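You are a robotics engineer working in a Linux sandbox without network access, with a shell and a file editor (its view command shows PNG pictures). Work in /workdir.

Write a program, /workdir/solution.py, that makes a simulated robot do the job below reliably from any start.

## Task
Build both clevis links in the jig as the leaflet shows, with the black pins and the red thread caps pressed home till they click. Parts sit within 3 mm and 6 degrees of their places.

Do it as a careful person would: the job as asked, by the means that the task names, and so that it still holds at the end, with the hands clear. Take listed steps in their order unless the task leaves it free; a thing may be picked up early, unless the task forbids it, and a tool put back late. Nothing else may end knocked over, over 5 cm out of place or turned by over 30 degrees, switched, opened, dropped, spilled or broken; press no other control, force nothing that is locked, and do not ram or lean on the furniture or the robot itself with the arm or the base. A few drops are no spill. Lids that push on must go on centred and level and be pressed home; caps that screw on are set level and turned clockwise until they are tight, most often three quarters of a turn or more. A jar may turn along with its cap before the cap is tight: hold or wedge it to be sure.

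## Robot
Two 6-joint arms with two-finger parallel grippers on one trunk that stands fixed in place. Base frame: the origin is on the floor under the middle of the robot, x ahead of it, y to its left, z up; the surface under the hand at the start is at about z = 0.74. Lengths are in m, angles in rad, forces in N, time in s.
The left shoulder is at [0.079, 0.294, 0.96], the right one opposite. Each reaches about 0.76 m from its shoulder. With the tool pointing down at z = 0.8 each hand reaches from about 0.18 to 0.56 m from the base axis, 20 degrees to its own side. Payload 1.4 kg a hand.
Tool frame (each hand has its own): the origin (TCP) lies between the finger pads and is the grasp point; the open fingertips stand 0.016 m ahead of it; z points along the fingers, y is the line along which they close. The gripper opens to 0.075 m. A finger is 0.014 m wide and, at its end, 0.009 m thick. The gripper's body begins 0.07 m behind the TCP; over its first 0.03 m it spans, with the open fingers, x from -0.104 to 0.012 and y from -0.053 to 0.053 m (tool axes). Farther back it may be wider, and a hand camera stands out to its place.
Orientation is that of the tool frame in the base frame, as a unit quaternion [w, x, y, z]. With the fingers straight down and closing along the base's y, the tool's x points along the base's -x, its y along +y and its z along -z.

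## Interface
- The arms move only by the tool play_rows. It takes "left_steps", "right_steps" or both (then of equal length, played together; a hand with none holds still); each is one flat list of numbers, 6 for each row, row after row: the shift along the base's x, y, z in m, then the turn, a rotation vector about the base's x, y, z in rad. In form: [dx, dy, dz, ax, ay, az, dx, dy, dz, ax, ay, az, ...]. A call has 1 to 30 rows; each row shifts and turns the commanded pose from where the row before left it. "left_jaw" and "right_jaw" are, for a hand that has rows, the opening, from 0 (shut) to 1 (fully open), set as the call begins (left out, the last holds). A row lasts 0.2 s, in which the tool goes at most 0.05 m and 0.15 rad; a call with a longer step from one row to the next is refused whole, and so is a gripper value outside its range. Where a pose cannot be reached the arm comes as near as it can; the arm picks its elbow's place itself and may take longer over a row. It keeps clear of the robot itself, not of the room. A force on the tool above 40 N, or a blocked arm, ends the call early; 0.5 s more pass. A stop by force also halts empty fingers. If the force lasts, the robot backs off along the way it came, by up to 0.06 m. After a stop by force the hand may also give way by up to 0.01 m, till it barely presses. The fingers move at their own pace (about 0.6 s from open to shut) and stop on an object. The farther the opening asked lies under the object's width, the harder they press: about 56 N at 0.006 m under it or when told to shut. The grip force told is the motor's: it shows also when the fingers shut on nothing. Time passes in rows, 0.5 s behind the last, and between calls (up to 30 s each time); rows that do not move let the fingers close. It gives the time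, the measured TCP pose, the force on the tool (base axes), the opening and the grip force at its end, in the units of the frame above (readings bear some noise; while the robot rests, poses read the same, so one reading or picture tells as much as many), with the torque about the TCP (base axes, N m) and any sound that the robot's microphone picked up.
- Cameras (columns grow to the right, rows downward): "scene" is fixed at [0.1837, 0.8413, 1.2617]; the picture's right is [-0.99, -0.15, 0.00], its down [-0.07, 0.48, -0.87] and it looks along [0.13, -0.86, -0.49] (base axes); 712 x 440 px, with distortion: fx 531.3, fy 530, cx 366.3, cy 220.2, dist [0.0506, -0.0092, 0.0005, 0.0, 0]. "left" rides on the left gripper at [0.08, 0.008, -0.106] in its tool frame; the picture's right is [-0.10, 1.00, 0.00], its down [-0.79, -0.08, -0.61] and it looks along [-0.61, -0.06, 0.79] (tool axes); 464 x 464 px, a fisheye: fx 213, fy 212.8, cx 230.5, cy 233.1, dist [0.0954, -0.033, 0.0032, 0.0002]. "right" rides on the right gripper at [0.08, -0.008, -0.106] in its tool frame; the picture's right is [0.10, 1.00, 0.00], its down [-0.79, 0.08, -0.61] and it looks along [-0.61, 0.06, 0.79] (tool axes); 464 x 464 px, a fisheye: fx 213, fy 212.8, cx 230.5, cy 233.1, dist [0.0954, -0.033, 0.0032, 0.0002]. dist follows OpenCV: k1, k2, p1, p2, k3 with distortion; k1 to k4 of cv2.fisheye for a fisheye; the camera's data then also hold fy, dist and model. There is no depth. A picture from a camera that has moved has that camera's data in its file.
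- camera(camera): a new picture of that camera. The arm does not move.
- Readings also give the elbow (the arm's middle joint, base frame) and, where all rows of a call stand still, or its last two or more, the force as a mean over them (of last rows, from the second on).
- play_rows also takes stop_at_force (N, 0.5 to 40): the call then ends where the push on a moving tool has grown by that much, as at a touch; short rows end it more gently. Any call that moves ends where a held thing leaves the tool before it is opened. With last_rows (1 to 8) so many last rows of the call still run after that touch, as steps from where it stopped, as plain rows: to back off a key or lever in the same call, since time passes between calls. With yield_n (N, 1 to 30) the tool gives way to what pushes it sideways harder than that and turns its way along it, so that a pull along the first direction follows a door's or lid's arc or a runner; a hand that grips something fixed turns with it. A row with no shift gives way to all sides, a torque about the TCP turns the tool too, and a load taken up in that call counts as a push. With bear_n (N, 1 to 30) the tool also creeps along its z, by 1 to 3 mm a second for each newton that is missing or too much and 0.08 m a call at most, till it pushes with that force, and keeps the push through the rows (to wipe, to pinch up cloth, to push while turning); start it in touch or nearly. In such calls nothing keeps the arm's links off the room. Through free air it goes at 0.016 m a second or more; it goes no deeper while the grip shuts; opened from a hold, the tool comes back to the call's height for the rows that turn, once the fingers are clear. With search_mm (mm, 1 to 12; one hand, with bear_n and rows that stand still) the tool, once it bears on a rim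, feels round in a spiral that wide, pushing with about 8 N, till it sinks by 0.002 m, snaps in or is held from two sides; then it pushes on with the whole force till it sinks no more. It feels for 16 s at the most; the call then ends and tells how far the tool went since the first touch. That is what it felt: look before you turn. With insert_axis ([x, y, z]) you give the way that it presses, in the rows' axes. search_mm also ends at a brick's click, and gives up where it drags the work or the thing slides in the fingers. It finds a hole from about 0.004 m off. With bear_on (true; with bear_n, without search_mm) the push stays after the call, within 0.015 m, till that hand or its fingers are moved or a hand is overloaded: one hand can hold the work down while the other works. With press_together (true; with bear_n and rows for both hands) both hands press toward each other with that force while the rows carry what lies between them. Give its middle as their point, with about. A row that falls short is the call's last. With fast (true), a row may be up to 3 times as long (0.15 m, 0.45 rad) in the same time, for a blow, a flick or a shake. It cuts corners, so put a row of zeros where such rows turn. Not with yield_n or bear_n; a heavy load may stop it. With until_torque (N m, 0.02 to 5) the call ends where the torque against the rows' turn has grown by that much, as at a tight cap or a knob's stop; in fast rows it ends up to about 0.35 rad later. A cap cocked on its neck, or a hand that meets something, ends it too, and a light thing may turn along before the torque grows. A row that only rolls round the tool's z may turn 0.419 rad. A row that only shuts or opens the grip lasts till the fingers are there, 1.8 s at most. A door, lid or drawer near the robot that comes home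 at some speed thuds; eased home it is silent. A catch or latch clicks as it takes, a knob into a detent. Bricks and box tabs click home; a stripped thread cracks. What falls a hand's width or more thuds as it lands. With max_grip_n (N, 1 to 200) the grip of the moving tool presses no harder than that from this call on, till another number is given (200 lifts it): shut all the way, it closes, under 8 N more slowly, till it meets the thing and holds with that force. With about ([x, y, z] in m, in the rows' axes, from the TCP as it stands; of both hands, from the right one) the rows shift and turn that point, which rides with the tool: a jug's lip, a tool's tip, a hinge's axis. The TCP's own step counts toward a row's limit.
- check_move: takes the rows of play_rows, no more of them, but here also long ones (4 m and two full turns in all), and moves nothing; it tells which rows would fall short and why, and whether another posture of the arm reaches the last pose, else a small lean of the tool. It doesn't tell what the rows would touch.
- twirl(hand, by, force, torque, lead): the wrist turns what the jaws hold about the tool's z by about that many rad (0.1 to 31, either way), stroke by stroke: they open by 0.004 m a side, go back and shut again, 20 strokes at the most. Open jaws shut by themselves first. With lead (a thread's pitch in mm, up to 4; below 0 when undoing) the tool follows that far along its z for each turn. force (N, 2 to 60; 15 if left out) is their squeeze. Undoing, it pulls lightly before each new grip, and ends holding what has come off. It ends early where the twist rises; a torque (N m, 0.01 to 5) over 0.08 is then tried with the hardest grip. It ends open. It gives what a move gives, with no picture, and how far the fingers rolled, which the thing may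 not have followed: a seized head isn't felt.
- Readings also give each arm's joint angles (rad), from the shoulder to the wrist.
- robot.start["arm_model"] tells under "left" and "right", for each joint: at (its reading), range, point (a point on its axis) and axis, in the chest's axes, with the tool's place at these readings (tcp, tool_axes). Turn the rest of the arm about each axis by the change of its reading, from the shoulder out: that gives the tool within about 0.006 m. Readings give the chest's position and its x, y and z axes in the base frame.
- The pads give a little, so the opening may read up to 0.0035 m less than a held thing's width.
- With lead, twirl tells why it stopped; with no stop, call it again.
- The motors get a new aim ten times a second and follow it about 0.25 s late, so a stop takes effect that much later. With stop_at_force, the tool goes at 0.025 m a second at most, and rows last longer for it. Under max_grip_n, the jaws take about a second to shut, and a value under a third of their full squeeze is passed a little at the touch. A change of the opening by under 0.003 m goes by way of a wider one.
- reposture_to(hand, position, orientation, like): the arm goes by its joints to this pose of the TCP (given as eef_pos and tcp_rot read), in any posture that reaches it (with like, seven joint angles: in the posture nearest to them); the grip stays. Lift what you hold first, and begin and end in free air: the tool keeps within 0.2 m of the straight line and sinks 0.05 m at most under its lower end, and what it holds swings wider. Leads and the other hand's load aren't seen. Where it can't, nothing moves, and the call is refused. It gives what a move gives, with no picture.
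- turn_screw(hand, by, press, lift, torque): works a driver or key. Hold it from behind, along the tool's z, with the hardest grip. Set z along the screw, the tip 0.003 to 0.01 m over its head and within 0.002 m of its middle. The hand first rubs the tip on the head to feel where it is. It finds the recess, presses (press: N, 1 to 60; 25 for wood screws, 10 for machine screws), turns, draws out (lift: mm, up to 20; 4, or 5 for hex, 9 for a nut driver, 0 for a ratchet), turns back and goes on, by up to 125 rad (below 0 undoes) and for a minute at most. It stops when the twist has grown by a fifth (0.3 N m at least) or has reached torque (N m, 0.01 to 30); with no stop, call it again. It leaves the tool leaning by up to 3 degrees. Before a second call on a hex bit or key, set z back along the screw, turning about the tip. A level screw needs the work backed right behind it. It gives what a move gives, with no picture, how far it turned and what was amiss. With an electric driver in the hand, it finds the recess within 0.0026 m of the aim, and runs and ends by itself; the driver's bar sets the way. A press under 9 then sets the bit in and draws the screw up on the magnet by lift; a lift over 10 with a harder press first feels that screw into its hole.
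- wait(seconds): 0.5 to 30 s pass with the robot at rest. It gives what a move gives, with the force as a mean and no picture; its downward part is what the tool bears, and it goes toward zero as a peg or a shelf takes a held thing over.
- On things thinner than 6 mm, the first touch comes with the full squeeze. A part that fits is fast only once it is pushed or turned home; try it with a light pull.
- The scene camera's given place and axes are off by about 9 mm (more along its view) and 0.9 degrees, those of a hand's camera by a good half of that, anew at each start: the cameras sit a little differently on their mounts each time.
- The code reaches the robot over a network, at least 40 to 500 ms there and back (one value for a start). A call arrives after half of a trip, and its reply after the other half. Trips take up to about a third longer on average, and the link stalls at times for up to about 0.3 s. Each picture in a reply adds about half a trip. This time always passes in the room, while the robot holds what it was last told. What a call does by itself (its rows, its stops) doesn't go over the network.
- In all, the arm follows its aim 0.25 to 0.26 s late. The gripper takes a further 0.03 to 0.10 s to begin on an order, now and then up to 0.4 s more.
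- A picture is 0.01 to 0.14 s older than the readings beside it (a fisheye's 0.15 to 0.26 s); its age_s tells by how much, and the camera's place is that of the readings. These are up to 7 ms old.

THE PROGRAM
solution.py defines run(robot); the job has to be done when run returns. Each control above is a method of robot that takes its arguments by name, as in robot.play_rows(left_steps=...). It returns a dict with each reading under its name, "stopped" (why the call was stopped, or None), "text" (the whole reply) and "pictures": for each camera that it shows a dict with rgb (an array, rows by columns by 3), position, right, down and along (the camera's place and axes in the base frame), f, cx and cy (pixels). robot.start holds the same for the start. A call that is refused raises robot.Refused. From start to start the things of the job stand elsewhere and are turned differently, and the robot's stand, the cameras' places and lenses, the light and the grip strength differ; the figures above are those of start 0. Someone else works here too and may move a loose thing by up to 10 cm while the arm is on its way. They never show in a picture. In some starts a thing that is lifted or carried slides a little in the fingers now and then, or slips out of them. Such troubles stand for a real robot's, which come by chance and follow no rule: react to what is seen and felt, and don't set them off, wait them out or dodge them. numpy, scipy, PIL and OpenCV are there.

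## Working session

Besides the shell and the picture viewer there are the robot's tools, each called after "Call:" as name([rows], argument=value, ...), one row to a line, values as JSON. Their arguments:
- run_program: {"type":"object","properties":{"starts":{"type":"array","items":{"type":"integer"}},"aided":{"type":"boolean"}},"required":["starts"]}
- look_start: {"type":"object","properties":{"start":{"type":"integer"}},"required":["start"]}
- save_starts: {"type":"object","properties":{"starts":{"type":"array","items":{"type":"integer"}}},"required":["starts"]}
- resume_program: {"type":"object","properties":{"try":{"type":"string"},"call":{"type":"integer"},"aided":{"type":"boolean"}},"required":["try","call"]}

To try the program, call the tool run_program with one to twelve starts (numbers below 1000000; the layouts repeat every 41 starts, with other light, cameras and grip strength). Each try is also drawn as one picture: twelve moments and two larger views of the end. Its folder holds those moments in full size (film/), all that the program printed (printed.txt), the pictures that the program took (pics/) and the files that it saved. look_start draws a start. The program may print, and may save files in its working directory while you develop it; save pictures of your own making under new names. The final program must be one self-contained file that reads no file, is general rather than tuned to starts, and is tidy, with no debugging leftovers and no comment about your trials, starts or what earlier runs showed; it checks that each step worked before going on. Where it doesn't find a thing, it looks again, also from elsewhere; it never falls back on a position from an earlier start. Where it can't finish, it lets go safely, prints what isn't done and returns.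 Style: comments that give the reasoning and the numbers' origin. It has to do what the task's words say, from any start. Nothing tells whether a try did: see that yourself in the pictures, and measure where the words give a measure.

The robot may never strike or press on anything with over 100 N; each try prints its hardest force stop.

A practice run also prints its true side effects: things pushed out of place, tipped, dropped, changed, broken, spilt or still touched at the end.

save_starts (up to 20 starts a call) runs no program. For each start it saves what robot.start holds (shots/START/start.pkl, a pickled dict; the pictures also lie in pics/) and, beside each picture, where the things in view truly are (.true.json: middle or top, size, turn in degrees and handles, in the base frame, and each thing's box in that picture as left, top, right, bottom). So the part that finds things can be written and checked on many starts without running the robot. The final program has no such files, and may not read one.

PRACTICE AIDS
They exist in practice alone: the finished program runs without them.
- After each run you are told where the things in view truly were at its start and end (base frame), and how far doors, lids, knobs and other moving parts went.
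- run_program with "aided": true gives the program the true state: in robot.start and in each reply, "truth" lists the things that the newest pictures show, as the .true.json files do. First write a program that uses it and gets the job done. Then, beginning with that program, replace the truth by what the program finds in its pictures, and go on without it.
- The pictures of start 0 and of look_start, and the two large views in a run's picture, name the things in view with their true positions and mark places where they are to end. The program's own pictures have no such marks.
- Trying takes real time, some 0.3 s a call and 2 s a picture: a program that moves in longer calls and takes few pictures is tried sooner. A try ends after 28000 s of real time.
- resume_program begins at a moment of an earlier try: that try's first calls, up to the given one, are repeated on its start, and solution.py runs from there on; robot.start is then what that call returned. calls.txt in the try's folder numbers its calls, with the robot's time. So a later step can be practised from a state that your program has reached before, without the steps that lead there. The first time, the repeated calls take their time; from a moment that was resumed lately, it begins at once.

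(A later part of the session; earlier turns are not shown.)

```bash
cd /workdir && cat > tl.py <<'EOF'
import json,pickle,glob,numpy as np
def load(i):
    return pickle.load(open(f'/workdir/shots/{i}/start.pkl','rb'))
def truth(i):
    out=[]
    for c in ('scene','left','right'):
        for t in json.load(open(f'/workdir/shots/{i}/pics/000_{c}.true.json'))['things']:
            if not any(t['name']==o['name'] and t['centre']==o['centre'] for o in out): out.append(t)
    return out
EOF
python3 -c "
from tl import *
for i in list(range(46))+[82]:
    s=load(i);T=truth(i)
    print('==',i,len(T),s['left_eef_pos'],s['right_eef_pos'],s['pictures']['scene']['position'],s['pictures']['scene']['rgb'].shape,s['pictures']['left']['rgb'].shape, s['pictures']['left']['f'],s['chest position'])
    if i<3 or i>40:
      for t in sorted(T,key=lambda t:t['name']): print('   ',{k:v for k,v in t.items() if k!='box'})
" | cut -c1-220 | head -230
```

```text
== 0 16 [0.3387, 0.2021, 0.9636] [0.3217, -0.0907, 0.9635] [0.1837 0.8413 1.2617] (440, 712, 3) (464, 464, 3) 213.0 [-0.0002, -0.0, 0.9599]
    {'name': 'black lock pin', 'centre': [0.317, -0.229, 0.761], 'size': [0.018, 0.018, 0.043], 'yaw': 64.0, 'tilt': 0, 'foot_top_z': [0.74, 0.783]}
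    {'name': 'black lock pin', 'centre': [0.473, 0.057, 0.761], 'size': [0.018, 0.018, 0.043], 'yaw': -113.0, 'tilt': 0, 'foot_top_z': [0.74, 0.783]}
    {'name': 'black lock pin', 'centre': [0.591, -0.053, 0.748], 'size': [0.018, 0.018, 0.043], 'yaw': 142.0, 'tilt': 82, 'foot_top_z': [0.734, 0.761]}
    {'name': 'blue link bar', 'centre': [0.372, 0.054, 0.745], 'size': [0.146, 0.025, 0.009], 'yaw': 81.0, 'tilt': 0, 'foot_top_z': [0.74, 0.749]}
    {'name': 'bronze bush', 'centre': [0.304, -0.301, 0.745], 'size': [0.02, 0.019, 0.011], 'yaw': 137.0, 'tilt': 0, 'foot_top_z': [0.74, 0.751]}
    {'name': 'bronze bush', 'centre': [0.187, -0.113, 0.745], 'size': [0.02, 0.019, 0.011], 'yaw': -112.0, 'tilt': 0, 'foot_top_z': [0.74, 0.751]}
    {'name': 'bronze bush', 'centre': [0.505, 0.005, 0.745], 'size': [0.02, 0.019, 0.011], 'yaw': 39.0, 'tilt': 0, 'foot_top_z': [0.74, 0.751]}
    {'name': 'bronze bush', 'centre': [0.266, -0.254, 0.745], 'size': [0.02, 0.019, 0.011], 'yaw': 100.0, 'tilt': 0, 'foot_top_z': [0.74, 0.751]}
    {'name': 'green link bar', 'centre': [0.433, 0.268, 0.745], 'size': [0.122, 0.025, 0.009], 'yaw': -134.0, 'tilt': 0, 'foot_top_z': [0.74, 0.749]}
    {'name': 'red thread cap', 'centre': [0.422, -0.078, 0.754], 'size': [0.017, 0.016, 0.022], 'yaw': -86.0, 'tilt': 89, 'foot_top_z': [0.746, 0.762]}
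    {'name': 'red thread cap', 'centre': [0.425, -0.118, 0.754], 'size': [0.017, 0.016, 0.022], 'yaw': -86.0, 'tilt': 89, 'foot_top_z': [0.746, 0.762]}
    {'name': 'red thread cap', 'centre': [0.427, -0.158, 0.754], 'size': [0.017, 0.016, 0.022], 'yaw': -86.0, 'tilt': 89, 'foot_top_z': [0.746, 0.762]}
    {'name': 'steel clevis fork', 'centre': [0.191, 0.321, 0.752], 'size': [0.024, 0.025, 0.07], 'yaw': 68.0, 'tilt': 90, 'foot_top_z': [0.74, 0.764]}
    {'name': 'steel clevis fork', 'centre': [0.246, 0.347, 0.752], 'size': [0.024, 0.025, 0.07], 'yaw': 87.0, 'tilt': 90, 'foot_top_z': [0.74, 0.764]}
    {'name': 'steel clevis fork', 'centre': [0.319, 0.361, 0.752], 'size': [0.024, 0.025, 0.07], 'yaw': 128.0, 'tilt': 90, 'foot_top_z': [0.74, 0.764]}
    {'name': 'steel clevis fork', 'centre': [0.52, 0.209, 0.752], 'size': [0.024, 0.025, 0.07], 'yaw': 98.0, 'tilt': 90, 'foot_top_z': [0.74, 0.764]}
== 1 16 [0.3021, 0.1422, 0.9637] [0.2554, -0.4696, 0.9872] [ 0.1871 -0.3132  1.7599] (440, 712, 3) (464, 464, 3) 213.0 [0.0002, -0.0001, 0.96]
    {'name': 'black lock pin', 'centre': [0.563, -0.037, 0.761], 'size': [0.018, 0.018, 0.043], 'yaw': -90.0, 'tilt': 0, 'foot_top_z': [0.74, 0.783]}
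    {'name': 'black lock pin', 'centre': [0.482, 0.136, 0.761], 'size': [0.018, 0.018, 0.043], 'yaw': 117.0, 'tilt': 0, 'foot_top_z': [0.74, 0.783]}
    {'name': 'black lock pin', 'centre': [0.609, -0.112, 0.761], 'size': [0.018, 0.018, 0.043], 'yaw': -37.0, 'tilt': 0, 'foot_top_z': [0.74, 0.783]}
    {'name': 'blue link bar', 'centre': [0.475, 0.024, 0.745], 'size': [0.146, 0.025, 0.009], 'yaw': -85.0, 'tilt': 0, 'foot_top_z': [0.74, 0.749]}
    {'name': 'bronze bush', 'centre': [0.612, -0.25, 0.745], 'size': [0.02, 0.019, 0.011], 'yaw': -166.0, 'tilt': 0, 'foot_top_z': [0.74, 0.751]}
    {'name': 'bronze bush', 'centre': [0.525, -0.101, 0.745], 'size': [0.02, 0.019, 0.011], 'yaw': -157.0, 'tilt': 0, 'foot_top_z': [0.74, 0.751]}
    {'name': 'bronze bush', 'centre': [0.618, -0.351, 0.745], 'size': [0.02, 0.019, 0.011], 'yaw': -81.0, 'tilt': 0, 'foot_top_z': [0.74, 0.751]}
    {'name': 'bronze bush', 'centre': [0.359, -0.189, 0.745], 'size': [0.02, 0.019, 0.011], 'yaw': 129.0, 'tilt': 0, 'foot_top_z': [0.74, 0.751]}
    {'name': 'green link bar', 'centre': [0.579, 0.103, 0.745], 'size': [0.122, 0.025, 0.009], 'yaw': -93.0, 'tilt': 0, 'foot_top_z': [0.74, 0.749]}
    {'name': 'red thread cap', 'centre': [0.484, -0.228, 0.754], 'size': [0.017, 0.016, 0.022], 'yaw': -83.0, 'tilt': 89, 'foot_top_z': [0.746, 0.762]}
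    {'name': 'red thread cap', 'centre': [0.49, -0.268, 0.754], 'size': [0.017, 0.016, 0.022], 'yaw': -83.0, 'tilt': 89, 'foot_top_z': [0.746, 0.762]}
    {'name': 'red thread cap', 'centre': [0.495, -0.308, 0.754], 'size': [0.017, 0.016, 0.022], 'yaw': -83.0, 'tilt': 89, 'foot_top_z': [0.746, 0.762]}
    {'name': 'steel clevis fork', 'centre': [0.299, 0.286, 0.752], 'size': [0.024, 0.025, 0.07], 'yaw': 72.0, 'tilt': 90, 'foot_top_z': [0.74, 0.764]}
    {'name': 'steel clevis fork', 'centre': [0.356, 0.288, 0.752], 'size': [0.024, 0.025, 0.07], 'yaw': 93.0, 'tilt': 90, 'foot_top_z': [0.74, 0.764]}
    {'name': 'steel clevis fork', 'centre': [0.344, 0.196, 0.752], 'size': [0.024, 0.025, 0.07], 'yaw': 72.0, 'tilt': 90, 'foot_top_z': [0.74, 0.764]}
    {'name': 'steel clevis fork', 'centre': [0.451, 0.301, 0.752], 'size': [0.024, 0.025, 0.07], 'yaw': 66.0, 'tilt': 90, 'foot_top_z': [0.74, 0.764]}
== 2 16 [0.3163, 0.1105, 0.9632] [0.3741, -0.1892, 0.9627] [-0.0276  0.6953  1.3396] (440, 712, 3) (464, 464, 3) 213.0 [0.0, 0.0, 0.9598]
    {'name': 'black lock pin', 'centre': [0.421, -0.012, 0.761], 'size': [0.018, 0.018, 0.043], 'yaw': -46.0, 'tilt': 0, 'foot_top_z': [0.74, 0.783]}
    {'name': 'black lock pin', 'centre': [0.346, -0.276, 0.761], 'size': [0.018, 0.018, 0.043], 'yaw': -128.0, 'tilt': 0, 'foot_top_z': [0.74, 0.783]}
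    {'name': 'black lock pin', 'centre': [0.386, 0.039, 0.761], 'size': [0.018, 0.018, 0.043], 'yaw': -38.0, 'tilt': 0, 'foot_top_z': [0.74, 0.783]}
    {'name': 'blue link bar', 'centre': [0.528, 0.045, 0.745], 'size': [0.146, 0.025, 0.009], 'yaw': -174.0, 'tilt': 0, 'foot_top_z': [0.74, 0.749]}
    {'name': 'bronze bush', 'centre': [0.292, -0.278, 0.745], 'size': [0.02, 0.019, 0.011], 'yaw': -74.0, 'tilt': 0, 'foot_top_z': [0.74, 0.751]}
    {'name': 'bronze bush', 'centre': [0.379, -0.148, 0.745], 'size': [0.02, 0.019, 0.011], 'yaw': -114.0, 'tilt': 0, 'foot_top_z': [0.74, 0.751]}
    {'name': 'bronze bush', 'centre': [0.548, -0.296, 0.745], 'size': [0.02, 0.019, 0.011], 'yaw': -159.0, 'tilt': 0, 'foot_top_z': [0.74, 0.751]}
    {'name': 'bronze bush', 'centre': [0.408, -0.238, 0.745], 'size': [0.02, 0.019, 0.011], 'yaw': -17.0, 'tilt': 0, 'foot_top_z': [0.74, 0.751]}
    {'name': 'green link bar', 'centre': [0.515, 0.199, 0.745], 'size': [0.122, 0.025, 0.009], 'yaw': 14.0, 'tilt': 0, 'foot_top_z': [0.74, 0.749]}
    {'name': 'red thread cap', 'centre': [0.487, -0.08, 0.754], 'size': [0.017, 0.016, 0.022], 'yaw': -90.0, 'tilt': 89, 'foot_top_z': [0.746, 0.762]}
    {'name': 'red thread cap', 'centre': [0.487, -0.12, 0.754], 'size': [0.017, 0.016, 0.022], 'yaw': -90.0, 'tilt': 89, 'foot_top_z': [0.746, 0.762]}
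    {'name': 'red thread cap', 'centre': [0.487, -0.16, 0.754], 'size': [0.017, 0.016, 0.022], 'yaw': -90.0, 'tilt': 89, 'foot_top_z': [0.746, 0.762]}
    {'name': 'steel clevis fork', 'centre': [0.283, 0.37, 0.752], 'size': [0.024, 0.025, 0.07], 'yaw': 127.0, 'tilt': 90, 'foot_top_z': [0.74, 0.764]}
    {'name': 'steel clevis fork', 'centre': [0.364, 0.351, 0.752], 'size': [0.024, 0.025, 0.07], 'yaw': 110.0, 'tilt': 90, 'foot_top_z': [0.74, 0.764]}
    {'name': 'steel clevis fork', 'centre': [0.462, 0.282, 0.752], 'size': [0.024, 0.025, 0.07], 'yaw': 106.0, 'tilt': 90, 'foot_top_z': [0.74, 0.764]}
    {'name': 'steel clevis fork', 'centre': [0.57, 0.33, 0.752], 'size': [0.024, 0.025, 0.07], 'yaw': 69.0, 'tilt': 90, 'foot_top_z': [0.74, 0.764]}
== 3 16 [0.2774, 0.438, 0.9881] [0.2915, -0.1611, 1.0071] [0.2326 0.174  1.792 ] (440, 712, 3) (464, 464, 3) 213.0 [0.0, 0.0001, 0.9601]
== 4 16 [0.2581, 0.4633, 1.0] [0.2643, -0.4625, 0.9928] [ 0.1558 -0.1163  1.8313] (440, 712, 3) (464, 464, 3) 213.0 [-0.0001, 0.0001, 0.9599]
== 5 16 [0.2656, 0.0616, 0.964] [0.2446, -0.4813, 0.9615] [0.2493 0.0626 1.7709] (440, 712, 3) (464, 464, 3) 213.0 [0.0002, 0.0001, 0.9599]
== 6 16 [0.3049, 0.1337, 0.9636] [0.3196, -0.0975, 0.9632] [0.2808 0.8917 1.0933] (440, 712, 3) (464, 464, 3) 213.0 [0.0001, -0.0, 0.96]
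== 7 16 [0.2962, 0.4089, 0.962] [0.322, -0.2274, 0.9636] [0.1857 0.2819 1.7694] (440, 712, 3) (464, 464, 3) 213.0 [0.0001, 0.0001, 0.9599]
== 8 16 [0.3074, 0.1274, 0.9636] [0.3164, -0.1061, 0.9636] [0.1469 0.826  1.3445] (440, 712, 3) (464, 464, 3) 213.0 [-0.0001, 0.0001, 0.9602]
== 9 16 [0.309, 0.124, 0.9636] [0.2996, -0.1468, 0.9632] [0.0334 0.8555 1.0612] (440, 712, 3) (464, 464, 3) 213.0 [0.0, -0.0001, 0.96]
== 10 16 [0.2635, 0.4571, 1.0214] [0.2595, -0.4683, 0.9945] [0.1713 0.0505 1.8249] (440, 712, 3) (464, 464, 3) 213.0 [0.0, -0.0, 0.96]
== 11 16 [0.3104, 0.1228, 0.9993] [0.3073, -0.1302, 0.9633] [-0.047  -0.2271  2.0782] (440, 712, 3) (464, 464, 3) 213.0 [0.0, 0.0002, 0.9599]
== 12 16 [0.2719, 0.0237, 0.964] [0.3477, -0.3197, 0.9634] [-0.1115  0.4571  1.8957] (440, 712, 3) (464, 464, 3) 213.0 [0.0002, -0.0, 0.9602]
== 13 16 [0.2653, 0.0635, 0.9869] [0.2747, -0.1903, 1.0283] [0.2255 0.1271 1.7803] (440, 712, 3) (464, 464, 3) 213.0 [-0.0001, 0.0002, 0.9601]
== 14 16 [0.2719, 0.0251, 0.9641] [0.2818, -0.1786, 1.0133] [0.1018 0.839  1.1606] (440, 712, 3) (464, 464, 3) 213.0 [-0.0001, -0.0001, 0.96]
== 15 16 [0.3201, 0.0924, 0.9641] [0.3664, -0.2473, 0.963] [0.1475 0.6926 1.1823] (440, 712, 3) (464, 464, 3) 213.0 [0.0001, 0.0001, 0.9599]
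== 16 16 [0.2983, 0.4065, 1.0054] [0.3299, -0.279, 1.0085] [0.0432 0.0587 1.7321] (440, 712, 3) (464, 464, 3) 213.0 [0.0001, 0.0001, 0.9602]
== 17 16 [0.311, 0.1225, 0.9636] [0.2647, -0.4605, 0.9621] [0.0842 0.8472 1.1312] (440, 712, 3) (464, 464, 3) 213.0 [0.0001, 0.0001, 0.9601]
== 18 16 [0.3448, 0.1909, 0.9635] [0.316, -0.1065, 0.9632] [0.2098 0.9476 1.1233] (440, 712, 3) (464, 464, 3) 213.0 [-0.0001, -0.0, 0.9601]
== 19 16 [0.2644, 0.463, 0.9625] [0.305, -0.1347, 0.9634] [0.2715 0.1217 1.8086] (440, 712, 3) (464, 464, 3) 213.0 [0.0, -0.0, 0.9599]
== 20 16 [0.2875, 0.1697, 0.9953] [0.2671, -0.4525, 1.017] [ 0.2713 -0.2877  1.789 ] (440, 712, 3) (464, 464, 3) 213.0 [-0.0, 0.0001, 0.96]
== 21 16 [0.3156, 0.2378, 0.987] [0.2728, -0.0019, 0.9638] [0.1727 0.9405 1.2768] (440, 712, 3) (464, 464, 3) 213.0 [0.0, -0.0, 0.9601]
== 22 16 [0.3162, 0.2365, 1.0126] [0.2855, -0.426, 0.9609] [ 0.1188 -0.2448  1.7372] (440, 712, 3) (464, 464, 3) 213.0 [0.0001, -0.0001, 0.9598]
== 23 16 [0.3195, 0.234, 0.9639] [0.2726, -0.0081, 0.9627] [ 0.1076 -0.0639  2.0838] (440, 712, 3) (464, 464, 3) 213.0 [-0.0001, 0.0001, 0.96]
== 24 16 [0.2589, 0.086, 0.992] [0.2465, -0.4815, 1.0122] [0.2522 0.1352 1.7841] (440, 712, 3) (464, 464, 3) 213.0 [-0.0002, -0.0001, 0.96]
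== 25 16 [0.2946, 0.1577, 1.0241] [0.3194, -0.0947, 0.9633] [0.1552 0.6989 1.4708] (440, 712, 3) (464, 464, 3) 213.0 [0.0, 0.0, 0.9603]
== 26 16 [0.3507, 0.1809, 0.9636] [0.2592, -0.4659, 0.9616] [ 0.0411 -0.0305  1.7944] (440, 712, 3) (464, 464, 3) 213.0 [0.0, -0.0, 0.96]
== 27 16 [0.323, 0.227, 0.9632] [0.3151, -0.1061, 0.985] [ 0.0261 -0.0238  1.74  ] (440, 712, 3) (464, 464, 3) 213.0 [-0.0, -0.0001, 0.9601]
== 28 16 [0.2952, 0.2634, 0.9633] [0.3194, -0.0868, 0.9635] [0.0842 0.8774 1.2293] (440, 712, 3) (464, 464, 3) 213.0 [-0.0001, 0.0, 0.9598]
== 29 16 [0.3259, 0.2268, 0.9932] [0.2681, -0.0473, 0.9634] [ 0.1414 -0.195   1.7142] (440, 712, 3) (464, 464, 3) 213.0 [-0.0, 0.0001, 0.96]
== 30 16 [0.3158, 0.2358, 0.9634] [0.2733, -0.022, 0.963] [0.1927 0.2591 1.8226] (440, 712, 3) (464, 464, 3) 213.0 [-0.0001, -0.0001, 0.96]
== 31 16 [0.2774, 0.441, 1.009] [0.2435, -0.482, 0.9614] [0.3074 0.28   1.8102] (440, 712, 3) (464, 464, 3) 213.0 [-0.0, -0.0, 0.9601]
== 32 16 [0.2683, 0.0457, 0.964] [0.286, -0.1726, 0.9956] [0.0927 0.7844 1.1711] (440, 712, 3) (464, 464, 3) 213.0 [0.0, 0.0001, 0.96]
== 33 16 [0.295, 0.1571, 1.0011] [0.2739, -0.4441, 0.9611] [ 0.233  -0.0487  1.8091] (440, 712, 3) (464, 464, 3) 213.0 [-0.0, -0.0, 0.9599]
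== 34 16 [0.265, 0.0656, 1.0087] [0.3458, -0.1906, 0.963] [0.1051 0.654  1.3863] (440, 712, 3) (464, 464, 3) 213.0 [0.0001, -0.0001, 0.96]
== 35 16 [0.3565, 0.2696, 0.9633] [0.3209, -0.0933, 0.9636] [0.0281 0.9118 1.0703] (440, 712, 3) (464, 464, 3) 213.0 [-0.0, -0.0001, 0.9602]
== 36 16 [0.3041, 0.137, 0.9637] [0.3073, -0.1305, 0.9891] [0.2867 0.9073 1.095 ] (440, 712, 3) (464, 464, 3) 213.0 [-0.0001, 0.0001, 0.96]
== 37 16 [0.2669, 0.0566, 0.9878] [0.2356, -0.4898, 1.0174] [ 0.0513 -0.3312  1.7538] (440, 712, 3) (464, 464, 3) 213.0 [0.0, -0.0001, 0.9599]
== 38 16 [0.3234, 0.0816, 0.9642] [0.3432, -0.1957, 0.9633] [0.0374 0.8391 1.1043] (440, 712, 3) (464, 464, 3) 213.0 [0.0, 0.0001, 0.96]
== 39 16 [0.3105, 0.1259, 1.0064] [0.299, -0.1482, 0.9637] [0.181  0.8591 1.0901] (440, 712, 3) (464, 464, 3) 213.0 [0.0002, -0.0003, 0.9598]
== 40 16 [0.2647, 0.064, 0.9638] [0.3024, -0.2523, 0.991] [0.1056 0.0999 1.6976] (440, 712, 3) (464, 464, 3) 213.0 [-0.0001, 0.0001, 0.9597]
== 41 16 [0.3096, 0.1231, 0.9639] [0.2628, -0.0733, 1.0148] [0.1464 0.8817 1.1151] (440, 712, 3) (464, 464, 3) 213.0 [0.0001, 0.0, 0.96]
    {'name': 'black lock pin', 'centre': [0.317, -0.229, 0.761], 'size': [0.018, 0.018, 0.043], 'yaw': 64.0, 'tilt': 0, 'foot_top_z': [0.74, 0.783]}
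    {'name': 'black lock pin', 'centre': [0.473, 0.057, 0.761], 'size': [0.018, 0.018, 0.043], 'yaw': -113.0, 'tilt': 0, 'foot_top_z': [0.74, 0.783]}
    {'name': 'black lock pin', 'centre': [0.591, -0.053, 0.748], 'size': [0.018, 0.018, 0.043], 'yaw': 142.0, 'tilt': 82, 'foot_top_z': [0.734, 0.761]}
    {'name': 'blue link bar', 'centre': [0.372, 0.054, 0.745], 'size': [0.146, 0.025, 0.009], 'yaw': 81.0, 'tilt': 0, 'foot_top_z': [0.74, 0.749]}
    {'name': 'bronze bush', 'centre': [0.304, -0.301, 0.745], 'size': [0.02, 0.019, 0.011], 'yaw': 137.0, 'tilt': 0, 'foot_top_z': [0.74, 0.751]}
    {'name': 'bronze bush', 'centre': [0.187, -0.113, 0.745], 'size': [0.02, 0.019, 0.011], 'yaw': -112.0, 'tilt': 0, 'foot_top_z': [0.74, 0.751]}
    {'name': 'bronze bush', 'centre': [0.505, 0.005, 0.745], 'size': [0.02, 0.019, 0.011], 'yaw': 39.0, 'tilt': 0, 'foot_top_z': [0.74, 0.751]}
    {'name': 'bronze bush', 'centre': [0.266, -0.254, 0.745], 'size': [0.02, 0.019, 0.011], 'yaw': 100.0, 'tilt': 0, 'foot_top_z': [0.74, 0.751]}
    {'name': 'green link bar', 'centre': [0.433, 0.268, 0.745], 'size': [0.122, 0.025, 0.009], 'yaw': -134.0, 'tilt': 0, 'foot_top_z': [0.74, 0.749]}
    {'name': 'red thread cap', 'centre': [0.422, -0.078, 0.754], 'size': [0.017, 0.016, 0.022], 'yaw': -86.0, 'tilt': 89, 'foot_top_z': [0.746, 0.762]}
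    {'name': 'red thread cap', 'centre': [0.425, -0.118, 0.754], 'size': [0.017, 0.016, 0.022], 'yaw': -86.0, 'tilt': 89, 'foot_top_z': [0.746, 0.762]}
    {'name': 'red thread cap', 'centre': [0.427, -0.158, 0.754], 'size': [0.017, 0.016, 0.022], 'yaw': -86.0, 'tilt': 89, 'foot_top_z': [0.746, 0.762]}
    {'name': 'steel clevis fork', 'centre': [0.191, 0.321, 0.752], 'size': [0.024, 0.025, 0.07], 'yaw': 68.0, 'tilt': 90, 'foot_top_z': [0.74, 0.764]}
    {'name': 'steel clevis fork', 'centre': [0.246, 0.347, 0.752], 'size': [0.024, 0.025, 0.07], 'yaw': 87.0, 'tilt': 90, 'foot_top_z': [0.74, 0.764]}
    {'name': 'steel clevis fork', 'centre': [0.319, 0.361, 0.752], 'size': [0.024, 0.025, 0.07], 'yaw': 128.0, 'tilt': 90, 'foot_top_z': [0.74, 0.764]}
    {'name': 'steel clevis fork', 'centre': [0.52, 0.208, 0.752], 'size': [0.024, 0.025, 0.07], 'yaw': 98.0, 'tilt': 90, 'foot_top_z': [0.74, 0.764]}
== 42 16 [0.302, 0.1439, 0.964] [0.2553, -0.4697, 0.9623] [ 0.2304 -0.0609  1.8055] (440, 712, 3) (464, 464, 3) 213.0 [0.0001, 0.0002, 0.96]
    {'name': 'black lock pin', 'centre': [0.563, -0.037, 0.761], 'size': [0.018, 0.018, 0.043], 'yaw': -90.0, 'tilt': 0, 'foot_top_z': [0.74, 0.783]}
    {'name': 'black lock pin', 'centre': [0.482, 0.136, 0.761], 'size': [0.018, 0.018, 0.043], 'yaw': 117.0, 'tilt': 0, 'foot_top_z': [0.74, 0.783]}
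    {'name': 'black lock pin', 'centre': [0.609, -0.112, 0.761], 'size': [0.018, 0.018, 0.043], 'yaw': -37.0, 'tilt': 0, 'foot_top_z': [0.74, 0.783]}
    {'name': 'blue link bar', 'centre': [0.475, 0.024, 0.745], 'size': [0.146, 0.025, 0.009], 'yaw': -85.0, 'tilt': 0, 'foot_top_z': [0.74, 0.749]}
    {'name': 'bronze bush', 'centre': [0.612, -0.25, 0.745], 'size': [0.02, 0.019, 0.011], 'yaw': -166.0, 'tilt': 0, 'foot_top_z': [0.74, 0.751]}
    {'name': 'bronze bush', 'centre': [0.525, -0.101, 0.745], 'size': [0.02, 0.019, 0.011], 'yaw': -157.0, 'tilt': 0, 'foot_top_z': [0.74, 0.751]}
    {'name': 'bronze bush', 'centre': [0.618, -0.351, 0.745], 'size': [0.02, 0.019, 0.011], 'yaw': -81.0, 'tilt': 0, 'foot_top_z': [0.74, 0.751]}
    {'name': 'bronze bush', 'centre': [0.359, -0.189, 0.745], 'size': [0.02, 0.019, 0.011], 'yaw': 129.0, 'tilt': 0, 'foot_top_z': [0.74, 0.751]}
    {'name': 'green link bar', 'centre': [0.579, 0.103, 0.745], 'size': [0.122, 0.025, 0.009], 'yaw': -93.0, 'tilt': 0, 'foot_top_z': [0.74, 0.749]}
    {'name': 'red thread cap', 'centre': [0.484, -0.228, 0.754], 'size': [0.017, 0.016, 0.022], 'yaw': -83.0, 'tilt': 89, 'foot_top_z': [0.746, 0.762]}
    {'name': 'red thread cap', 'centre': [0.49, -0.268, 0.754], 'size': [0.017, 0.016, 0.022], 'yaw': -83.0, 'tilt': 89, 'foot_top_z': [0.746, 0.762]}
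    {'name': 'red thread cap', 'centre': [0.495, -0.308, 0.754], 'size': [0.017, 0.016, 0.022], 'yaw': -83.0, 'tilt': 89, 'foot_top_z': [0.746, 0.762]}
    {'name': 'steel clevis fork', 'centre': [0.299, 0.286, 0.752], 'size': [0.024, 0.025, 0.07], 'yaw': 72.0, 'tilt': 90, 'foot_top_z': [0.74, 0.764]}
    {'name': 'steel clevis fork', 'centre': [0.356, 0.288, 0.752], 'size': [0.024, 0.025, 0.07], 'yaw': 93.0, 'tilt': 90, 'foot_top_z': [0.74, 0.764]}
    {'name': 'steel clevis fork', 'centre': [0.344, 0.196, 0.752], 'size': [0.024, 0.025, 0.07], 'yaw': 72.0, 'tilt': 90, 'foot_top_z': [0.74, 0.764]}
    {'name': 'steel clevis fork', 'centre': [0.451, 0.301, 0.752], 'size': [0.024, 0.025, 0.07], 'yaw': 66.0, 'tilt': 90, 'foot_top_z': [0.74, 0.764]}
== 43 16 [0.351, 0.1807, 0.9634] [0.2585, -0.0853, 1.0037] [0.3234 0.8073 1.3507] (440, 712, 3) (464, 464, 3) 213.0 [-0.0, -0.0001, 0.9599]
    {'name': 'black lock pin', 'centre': [0.421, -0.012, 0.761], 'size': [0.018, 0.018, 0.043], 'yaw': -46.0, 'tilt': 0, 'foot_top_z': [0.74, 0.783]}
    {'name': 'black lock pin', 'centre': [0.346, -0.276, 0.761], 'size': [0.018, 0.018, 0.043], 'yaw': -128.0, 'tilt': 0, 'foot_top_z': [0.74, 0.783]}
    {'name': 'black lock pin', 'centre': [0.386, 0.039, 0.761], 'size': [0.018, 0.018, 0.043], 'yaw': -38.0, 'tilt': 0, 'foot_top_z': [0.74, 0.783]}
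    {'name': 'blue link bar', 'centre': [0.528, 0.045, 0.745], 'size': [0.146, 0.025, 0.009], 'yaw': -174.0, 'tilt': 0, 'foot_top_z': [0.74, 0.749]}
    {'name': 'bronze bush', 'centre': [0.292, -0.278, 0.745], 'size': [0.02, 0.019, 0.011], 'yaw': -74.0, 'tilt': 0, 'foot_top_z': [0.74, 0.751]}
    {'name': 'bronze bush', 'centre': [0.379, -0.148, 0.745], 'size': [0.02, 0.019, 0.011], 'yaw': -114.0, 'tilt': 0, 'foot_top_z': [0.74, 0.751]}
    {'name': 'bronze bush', 'centre': [0.548, -0.296, 0.745], 'size': [0.02, 0.019, 0.011], 'yaw': -159.0, 'tilt': 0, 'foot_top_z': [0.74, 0.751]}
    {'name': 'bronze bush', 'centre': [0.408, -0.238, 0.745], 'size': [0.02, 0.019, 0.011], 'yaw': -17.0, 'tilt': 0, 'foot_top_z': [0.74, 0.751]}
    {'name': 'green link bar', 'centre': [0.515, 0.199, 0.745], 'size': [0.122, 0.025, 0.009], 'yaw': 14.0, 'tilt': 0, 'foot_top_z': [0.74, 0.749]}
    {'name': 'red thread cap', 'centre': [0.487, -0.08, 0.754], 'size': [0.017, 0.016, 0.022], 'yaw': -90.0, 'tilt': 89, 'foot_top_z': [0.746, 0.762]}
    {'name': 'red thread cap', 'centre': [0.487, -0.12, 0.754], 'size': [0.017, 0.016, 0.022], 'yaw': -90.0, 'tilt': 89, 'foot_top_z': [0.746, 0.762]}
    {'name': 'red thread cap', 'centre': [0.487, -0.16, 0.754], 'size': [0.017, 0.016, 0.022], 'yaw': -90.0, 'tilt': 89, 'foot_top_z': [0.746, 0.762]}
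    {'name': 'steel clevis fork', 'centre': [0.283, 0.37, 0.752], 'size': [0.024, 0.025, 0.07], 'yaw': 127.0, 'tilt': 90, 'foot_top_z': [0.74, 0.764]}
    {'name': 'steel clevis fork', 'centre': [0.364, 0.351, 0.752], 'size': [0.024, 0.025, 0.07], 'yaw': 110.0, 'tilt': 90, 'foot_top_z': [0.74, 0.764]}
    {'name': 'steel clevis fork', 'centre': [0.462, 0.282, 0.752], 'size': [0.024, 0.025, 0.07], 'yaw': 106.0, 'tilt': 90, 'foot_top_z': [0.74, 0.764]}
    {'name': 'steel clevis fork', 'centre': [0.57, 0.33, 0.752], 'size': [0.024, 0.025, 0.07], 'yaw': 69.0, 'tilt': 90, 'foot_top_z': [0.74, 0.764]}
== 44 16 [0.3148, 0.1135, 0.9634] [0.3434, -0.1941, 0.9631] [0.1058 0.8163 1.049 ] (440, 712, 3) (464, 464, 3) 213.0 [-0.0, 0.0001, 0.9599]
    {'name': 'black lock pin', 'centre': [0.555, -0.065, 0.761], 'size': [0.018, 0.018, 0.043], 'yaw': -19.0, 'tilt': 0, 'foot_top_z': [0.74, 0.783]}
    {'name': 'black lock pin', 'centre': [0.757, -0.221, 0.761], 'size': [0.018, 0.018, 0.043], 'yaw': 70.0, 'tilt': 0, 'foot_top_z': [0.74, 0.783]}
    {'name': 'black lock pin', 'centre': [0.427, -0.3, 0.761], 'size': [0.018, 0.018, 0.043], 'yaw': 176.0, 'tilt': 0, 'foot_top_z': [0.74, 0.783]}
    {'name': 'blue link bar', 'centre': [0.537, 0.057, 0.745], 'size': [0.146, 0.025, 0.009], 'yaw': -58.0, 'tilt': 0, 'foot_top_z': [0.74, 0.749]}
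    {'name': 'bronze bush', 'centre': [0.439, -0.2, 0.745], 'size': [0.02, 0.019, 0.011], 'yaw': 27.0, 'tilt': 0, 'foot_top_z': [0.74, 0.751]}
    {'name': 'bronze bush', 'centre': [0.646, -0.042, 0.745], 'size': [0.02, 0.019, 0.011], 'yaw': 75.0, 'tilt': 0, 'foot_top_z': [0.74, 0.751]}
    {'name': 'bronze bush', 'centre': [0.435, -0.15, 0.745], 'size': [0.02, 0.019, 0.011], 'yaw': -61.0, 'tilt': 0, 'foot_top_z': [0.74, 0.751]}
    {'name': 'bronze bush', 'centre': [0.349, -0.205, 0.745], 'size': [0.02, 0.019, 0.011], 'yaw': -5.0, 'tilt': 0, 'foot_top_z': [0.74, 0.751]}
    {'name': 'green link bar', 'centre': [0.636, 0.068, 0.745], 'size': [0.122, 0.025, 0.009], 'yaw': -90.0, 'tilt': 0, 'foot_top_z': [0.74, 0.749]}
    {'name': 'red thread cap', 'centre': [0.5, -0.13, 0.754], 'size': [0.017, 0.016, 0.022], 'yaw': -91.0, 'tilt': 89, 'foot_top_z': [0.746, 0.762]}
    {'name': 'red thread cap', 'centre': [0.499, -0.17, 0.754], 'size': [0.017, 0.016, 0.022], 'yaw': -91.0, 'tilt': 89, 'foot_top_z': [0.746, 0.762]}
    {'name': 'red thread cap', 'centre': [0.498, -0.21, 0.754], 'size': [0.017, 0.016, 0.022], 'yaw': -91.0, 'tilt': 89, 'foot_top_z': [0.746, 0.762]}
    {'name': 'steel clevis fork', 'centre': [0.332, 0.321, 0.752], 'size': [0.024, 0.025, 0.07], 'yaw': 69.0, 'tilt': 90, 'foot_top_z': [0.74, 0.764]}
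    {'name': 'steel clevis fork', 'centre': [0.402, 0.312, 0.752], 'size': [0.024, 0.025, 0.07], 'yaw': 109.0, 'tilt': 90, 'foot_top_z': [0.74, 0.764]}
    {'name': 'steel clevis fork', 'centre': [0.464, 0.301, 0.752], 'size': [0.024, 0.025, 0.07], 'yaw': 105.0, 'tilt': 90, 'foot_top_z': [0.74, 0.764]}
    {'name': 'steel clevis fork', 'centre': [0.592, 0.235, 0.752], 'size': [0.024, 0.025, 0.07], 'yaw': 89.0, 'tilt': 90, 'foot_top_z': [0.74, 0.764]}
== 45 16 [0.345, 0.1911, 0.9634] [0.2616, -0.4588, 0.9889] [ 0.2376 -0.3198  1.7782] (440, 712, 3) (464, 464, 3) 213.0 [0.0, 0.0001, 0.96]
    {'name': 'black lock pin', 'centre': [0.664, 0.248, 0.761], 'size': [0.018, 0.018, 0.043], 'yaw': 101.0, 'tilt': 0, 'foot_top_z': [0.74, 0.783]}
    {'name': 'black lock pin', 'centre': [0.613, 0.128, 0.761], 'size': [0.018, 0.018, 0.043], 'yaw': 39.0, 'tilt': 0, 'foot_top_z': [0.74, 0.783]}
    {'name': 'black lock pin', 'centre': [0.629, -0.02, 0.761], 'size': [0.018, 0.018, 0.043], 'yaw': -141.0, 'tilt': 0, 'foot_top_z': [0.74, 0.783]}
    {'name': 'blue link bar', 'centre': [0.553, 0.014, 0.745], 'size': [0.146, 0.025, 0.009], 'yaw': 89.0, 'tilt': 0, 'foot_top_z': [0.74, 0.749]}
    {'name': 'bronze bush', 'centre': [0.506, -0.006, 0.745], 'size': [0.02, 0.019, 0.011], 'yaw': -47.0, 'tilt': 0, 'foot_top_z': [0.74, 0.751]}
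    {'name': 'bronze bush', 'centre': [0.731, -0.31, 0.745], 'size': [0.02, 0.019, 0.011], 'yaw': 47.0, 'tilt': 0, 'foot_top_z': [0.74, 0.751]}
    {'name': 'bronze bush', 'centre': [0.323, -0.172, 0.745], 'size': [0.02, 0.019, 0.011], 'yaw': 65.0, 'tilt': 0, 'foot_top_z': [0.74, 0.751]}
    {'name': 'bronze bush', 'centre': [0.292, -0.125, 0.745], 'size': [0.02, 0.019, 0.011], 'yaw': 28.0, 'tilt': 0, 'foot_top_z': [0.74, 0.751]}
    {'name': 'green link bar', 'centre': [0.563, 0.171, 0.745], 'size': [0.122, 0.025, 0.009], 'yaw': 178.0, 'tilt': 0, 'foot_top_z': [0.74, 0.749]}
    {'name': 'red thread cap', 'centre': [0.504, -0.125, 0.754], 'size': [0.017, 0.016, 0.022], 'yaw': -80.0, 'tilt': 89, 'foot_top_z': [0.746, 0.762]}
    {'name': 'red thread cap', 'centre': [0.512, -0.164, 0.754], 'size': [0.017, 0.016, 0.022], 'yaw': -80.0, 'tilt': 89, 'foot_top_z': [0.746, 0.762]}
    {'name': 'red thread cap', 'centre': [0.519, -0.204, 0.754], 'size': [0.017, 0.016, 0.022], 'yaw': -80.0, 'tilt': 89, 'foot_top_z': [0.746, 0.762]}
    {'name': 'steel clevis fork', 'centre': [0.316, 0.271, 0.752], 'size': [0.024, 0.025, 0.07], 'yaw': 83.0, 'tilt': 90, 'foot_top_z': [0.74, 0.764]}
    {'name': 'steel clevis fork', 'centre': [0.435, 0.273, 0.752], 'size': [0.024, 0.025, 0.07], 'yaw': 111.0, 'tilt': 90, 'foot_top_z': [0.74, 0.764]}
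    {'name': 'steel clevis fork', 'centre': [0.492, 0.245, 0.752], 'size': [0.024, 0.025, 0.07], 'yaw': 86.0, 'tilt': 90, 'foot_top_z': [0.74, 0.764]}
    {'name': 'steel clevis fork', 'centre': [0.589, 0.279, 0.752], 'size': [0.024, 0.025, 0.07], 'yaw': 48.0, 'tilt': 90, 'foot_top_z': [0.74, 0.764]}
== 82 16 [0.3437, 0.1944, 0.9635] [0.3055, -0.1343, 0.9638] [0.1966 0.7662 1.4053] (440, 712, 3) (464, 464, 3) 213.0 [0.0002, -0.0, 0.9601]
    {'name': 'black lock pin', 'centre': [0.317, -0.229, 0.761], 'size': [0.018, 0.018, 0.043], 'yaw': 64.0, 'tilt': 0, 'foot_top_z': [0.74, 0.783]}
    {'name': 'black lock pin', 'centre': [0.473, 0.057, 0.761], 'size': [0.018, 0.018, 0.043], 'yaw': -113.0, 'tilt': 0, 'foot_top_z': [0.74, 0.783]}
    {'name': 'black lock pin', 'centre': [0.591, -0.053, 0.748], 'size': [0.018, 0.018, 0.043], 'yaw': 142.0, 'tilt': 82, 'foot_top_z': [0.734, 0.761]}
    {'name': 'blue link bar', 'centre': [0.372, 0.054, 0.745], 'size': [0.146, 0.025, 0.009], 'yaw': 81.0, 'tilt': 0, 'foot_top_z': [0.74, 0.749]}
    {'name': 'bronze bush', 'centre': [0.304, -0.301, 0.745], 'size': [0.02, 0.019, 0.011], 'yaw': 137.0, 'tilt': 0, 'foot_top_z': [0.74, 0.751]}
    {'name': 'bronze bush', 'centre': [0.187, -0.113, 0.745], 'size': [0.02, 0.019, 0.011], 'yaw': -112.0, 'tilt': 0, 'foot_top_z': [0.74, 0.751]}
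    {'name': 'bronze bush', 'centre': [0.505, 0.005, 0.745], 'size': [0.02, 0.019, 0.011], 'yaw': 39.0, 'tilt': 0, 'foot_top_z': [0.74, 0.751]}
    {'name': 'bronze bush', 'centre': [0.266, -0.254, 0.745], 'size': [0.02, 0.019, 0.011], 'yaw': 100.0, 'tilt': 0, 'foot_top_z': [0.74, 0.751]}
    {'name': 'green link bar', 'centre': [0.433, 0.268, 0.745], 'size': [0.122, 0.025, 0.009], 'yaw': -134.0, 'tilt': 0, 'foot_top_z': [0.74, 0.749]}
    {'name': 'red thread cap', 'centre': [0.422, -0.078, 0.754], 'size': [0.017, 0.016, 0.022], 'yaw': -86.0, 'tilt': 89, 'foot_top_z': [0.746, 0.762]}
    {'name': 'red thread cap', 'centre': [0.425, -0.118, 0.754], 'size': [0.017, 0.016, 0.022], 'yaw': -86.0, 'tilt': 89, 'foot_top_z': [0.746, 0.762]}
    {'name': 'red thread cap', 'centre': [0.427, -0.158, 0.754], 'size': [0.017, 0.016, 0.022], 'yaw': -86.0, 'tilt': 89, 'foot_top_z': [0.746, 0.762]}
    {'name': 'steel clevis fork', 'centre': [0.191, 0.321, 0.752], 'size': [0.024, 0.025, 0.07], 'yaw': 68.0, 'tilt': 90, 'foot_top_z': [0.74, 0.764]}
    {'name': 'steel clevis fork', 'centre': [0.246, 0.347, 0.752], 'size': [0.024, 0.025, 0.07], 'yaw': 87.0, 'tilt': 90, 'foot_top_z': [0.74, 0.764]}
    {'name': 'steel clevis fork', 'centre': [0.319, 0.361, 0.752], 'size': [0.024, 0.025, 0.07], 'yaw': 128.0, 'tilt': 90, 'foot_top_z': [0.74, 0.764]}
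    {'name': 'steel clevis fork', 'centre': [0.52, 0.208, 0.752], 'size': [0.024, 0.025, 0.07], 'yaw': 98.0, 'tilt': 90, 'foot_top_z': [0.74, 0.764]}
```

View /workdir/runs/004_start5/pics/000_scene.png

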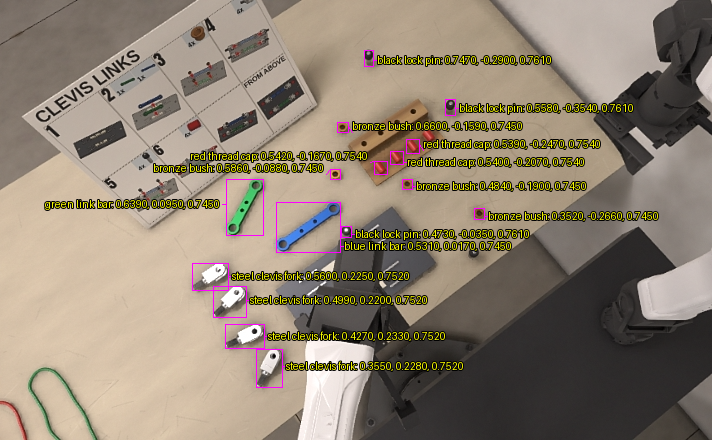

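```bash
cd /workdir && cat > plot.py <<'EOF'
from tl import *
import cv2
W=np.full((1000,1000,3),255,np.uint8)
def P(x,y): return int(500-y*1000),int(950-x*1000)
col={'black lock pin':(0,0,0),'blue link bar':(255,0,0),'green link bar':(0,160,0),'bronze bush':(0,140,255),'red thread cap':(0,0,255),'steel clevis fork':(150,150,150)}
for g in np.arange(-.5,.95,.1):
    cv2.line(W,P(g,-.5),P(g,.5),(230,230,230));cv2.line(W,P(0,g),P(1,g),(230,230,230))
    cv2.putText(W,f'{g:.1f}',P(g,.5),0,.4,(0,0,0));cv2.putText(W,f'{g:.1f}',P(0,g),0,.4,(0,0,0))
nl=0
for i in range(41):
    for t in truth(i):
        x,y,z=t['centre'];c=col[t['name']];a=np.radians(t['yaw'])
        cv2.circle(W,P(x,y),4,c,-1)
        if 'bar' in t['name'] or 'fork' in t['name']:
            L=.02
            cv2.line(W,P(x,y),P(x+L*np.cos(a),y+L*np.sin(a)),c)
        if t['name']=='black lock pin' and t['tilt']>5: cv2.circle(W,P(x,y),9,c,1); print(i,t)
        if t['name']!='black lock pin' and (t['tilt'] not in (0,89,90) or abs(t['foot_top_z'][0]-.743)>.004): print(i,t)
        if np.hypot(x-.06,abs(y)-.3)>.62: cv2.putText(W,str(i),P(x,y),0,.4,(0,0,0))
for s in (1,-1):
  for r in (400,500,600,700): cv2.circle(W,P(.06,s*.3),r,(255,200,200))
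cv2.imwrite('v/a.png',W)
EOF
python3 plot.py; python3 -c "
from tl import *
import cv2
ims=[cv2.imread(f'shots/{i}/pics/000_{c}.png') for i in (1,3,4) for c in ('left','right')]
cv2.imwrite('v/b.png',np.vstack([np.hstack(ims[0::2]),np.hstack(ims[1::2])]))
"
```

```text
0 {'name': 'black lock pin', 'centre': [0.591, -0.053, 0.748], 'size': [0.018, 0.018, 0.043], 'yaw': 142.0, 'tilt': 82, 'foot_top_z': [0.734, 0.761], 'box': [226, 203, 248, 212]}
12 {'name': 'black lock pin', 'centre': [0.509, -0.347, 0.75], 'size': [0.018, 0.018, 0.043], 'yaw': 91.0, 'tilt': 93, 'foot_top_z': [0.737, 0.763], 'box': [385, 116, 399, 127]}
16 {'name': 'black lock pin', 'centre': [0.504, -0.237, 0.754], 'size': [0.018, 0.018, 0.043], 'yaw': 56.0, 'tilt': 82, 'foot_top_z': [0.74, 0.767], 'box': [519, 179, 529, 200]}
20 {'name': 'black lock pin', 'centre': [0.648, -0.035, 0.754], 'size': [0.018, 0.018, 0.043], 'yaw': -91.0, 'tilt': 87, 'foot_top_z': [0.74, 0.768], 'box': [439, 216, 455, 228]}
```

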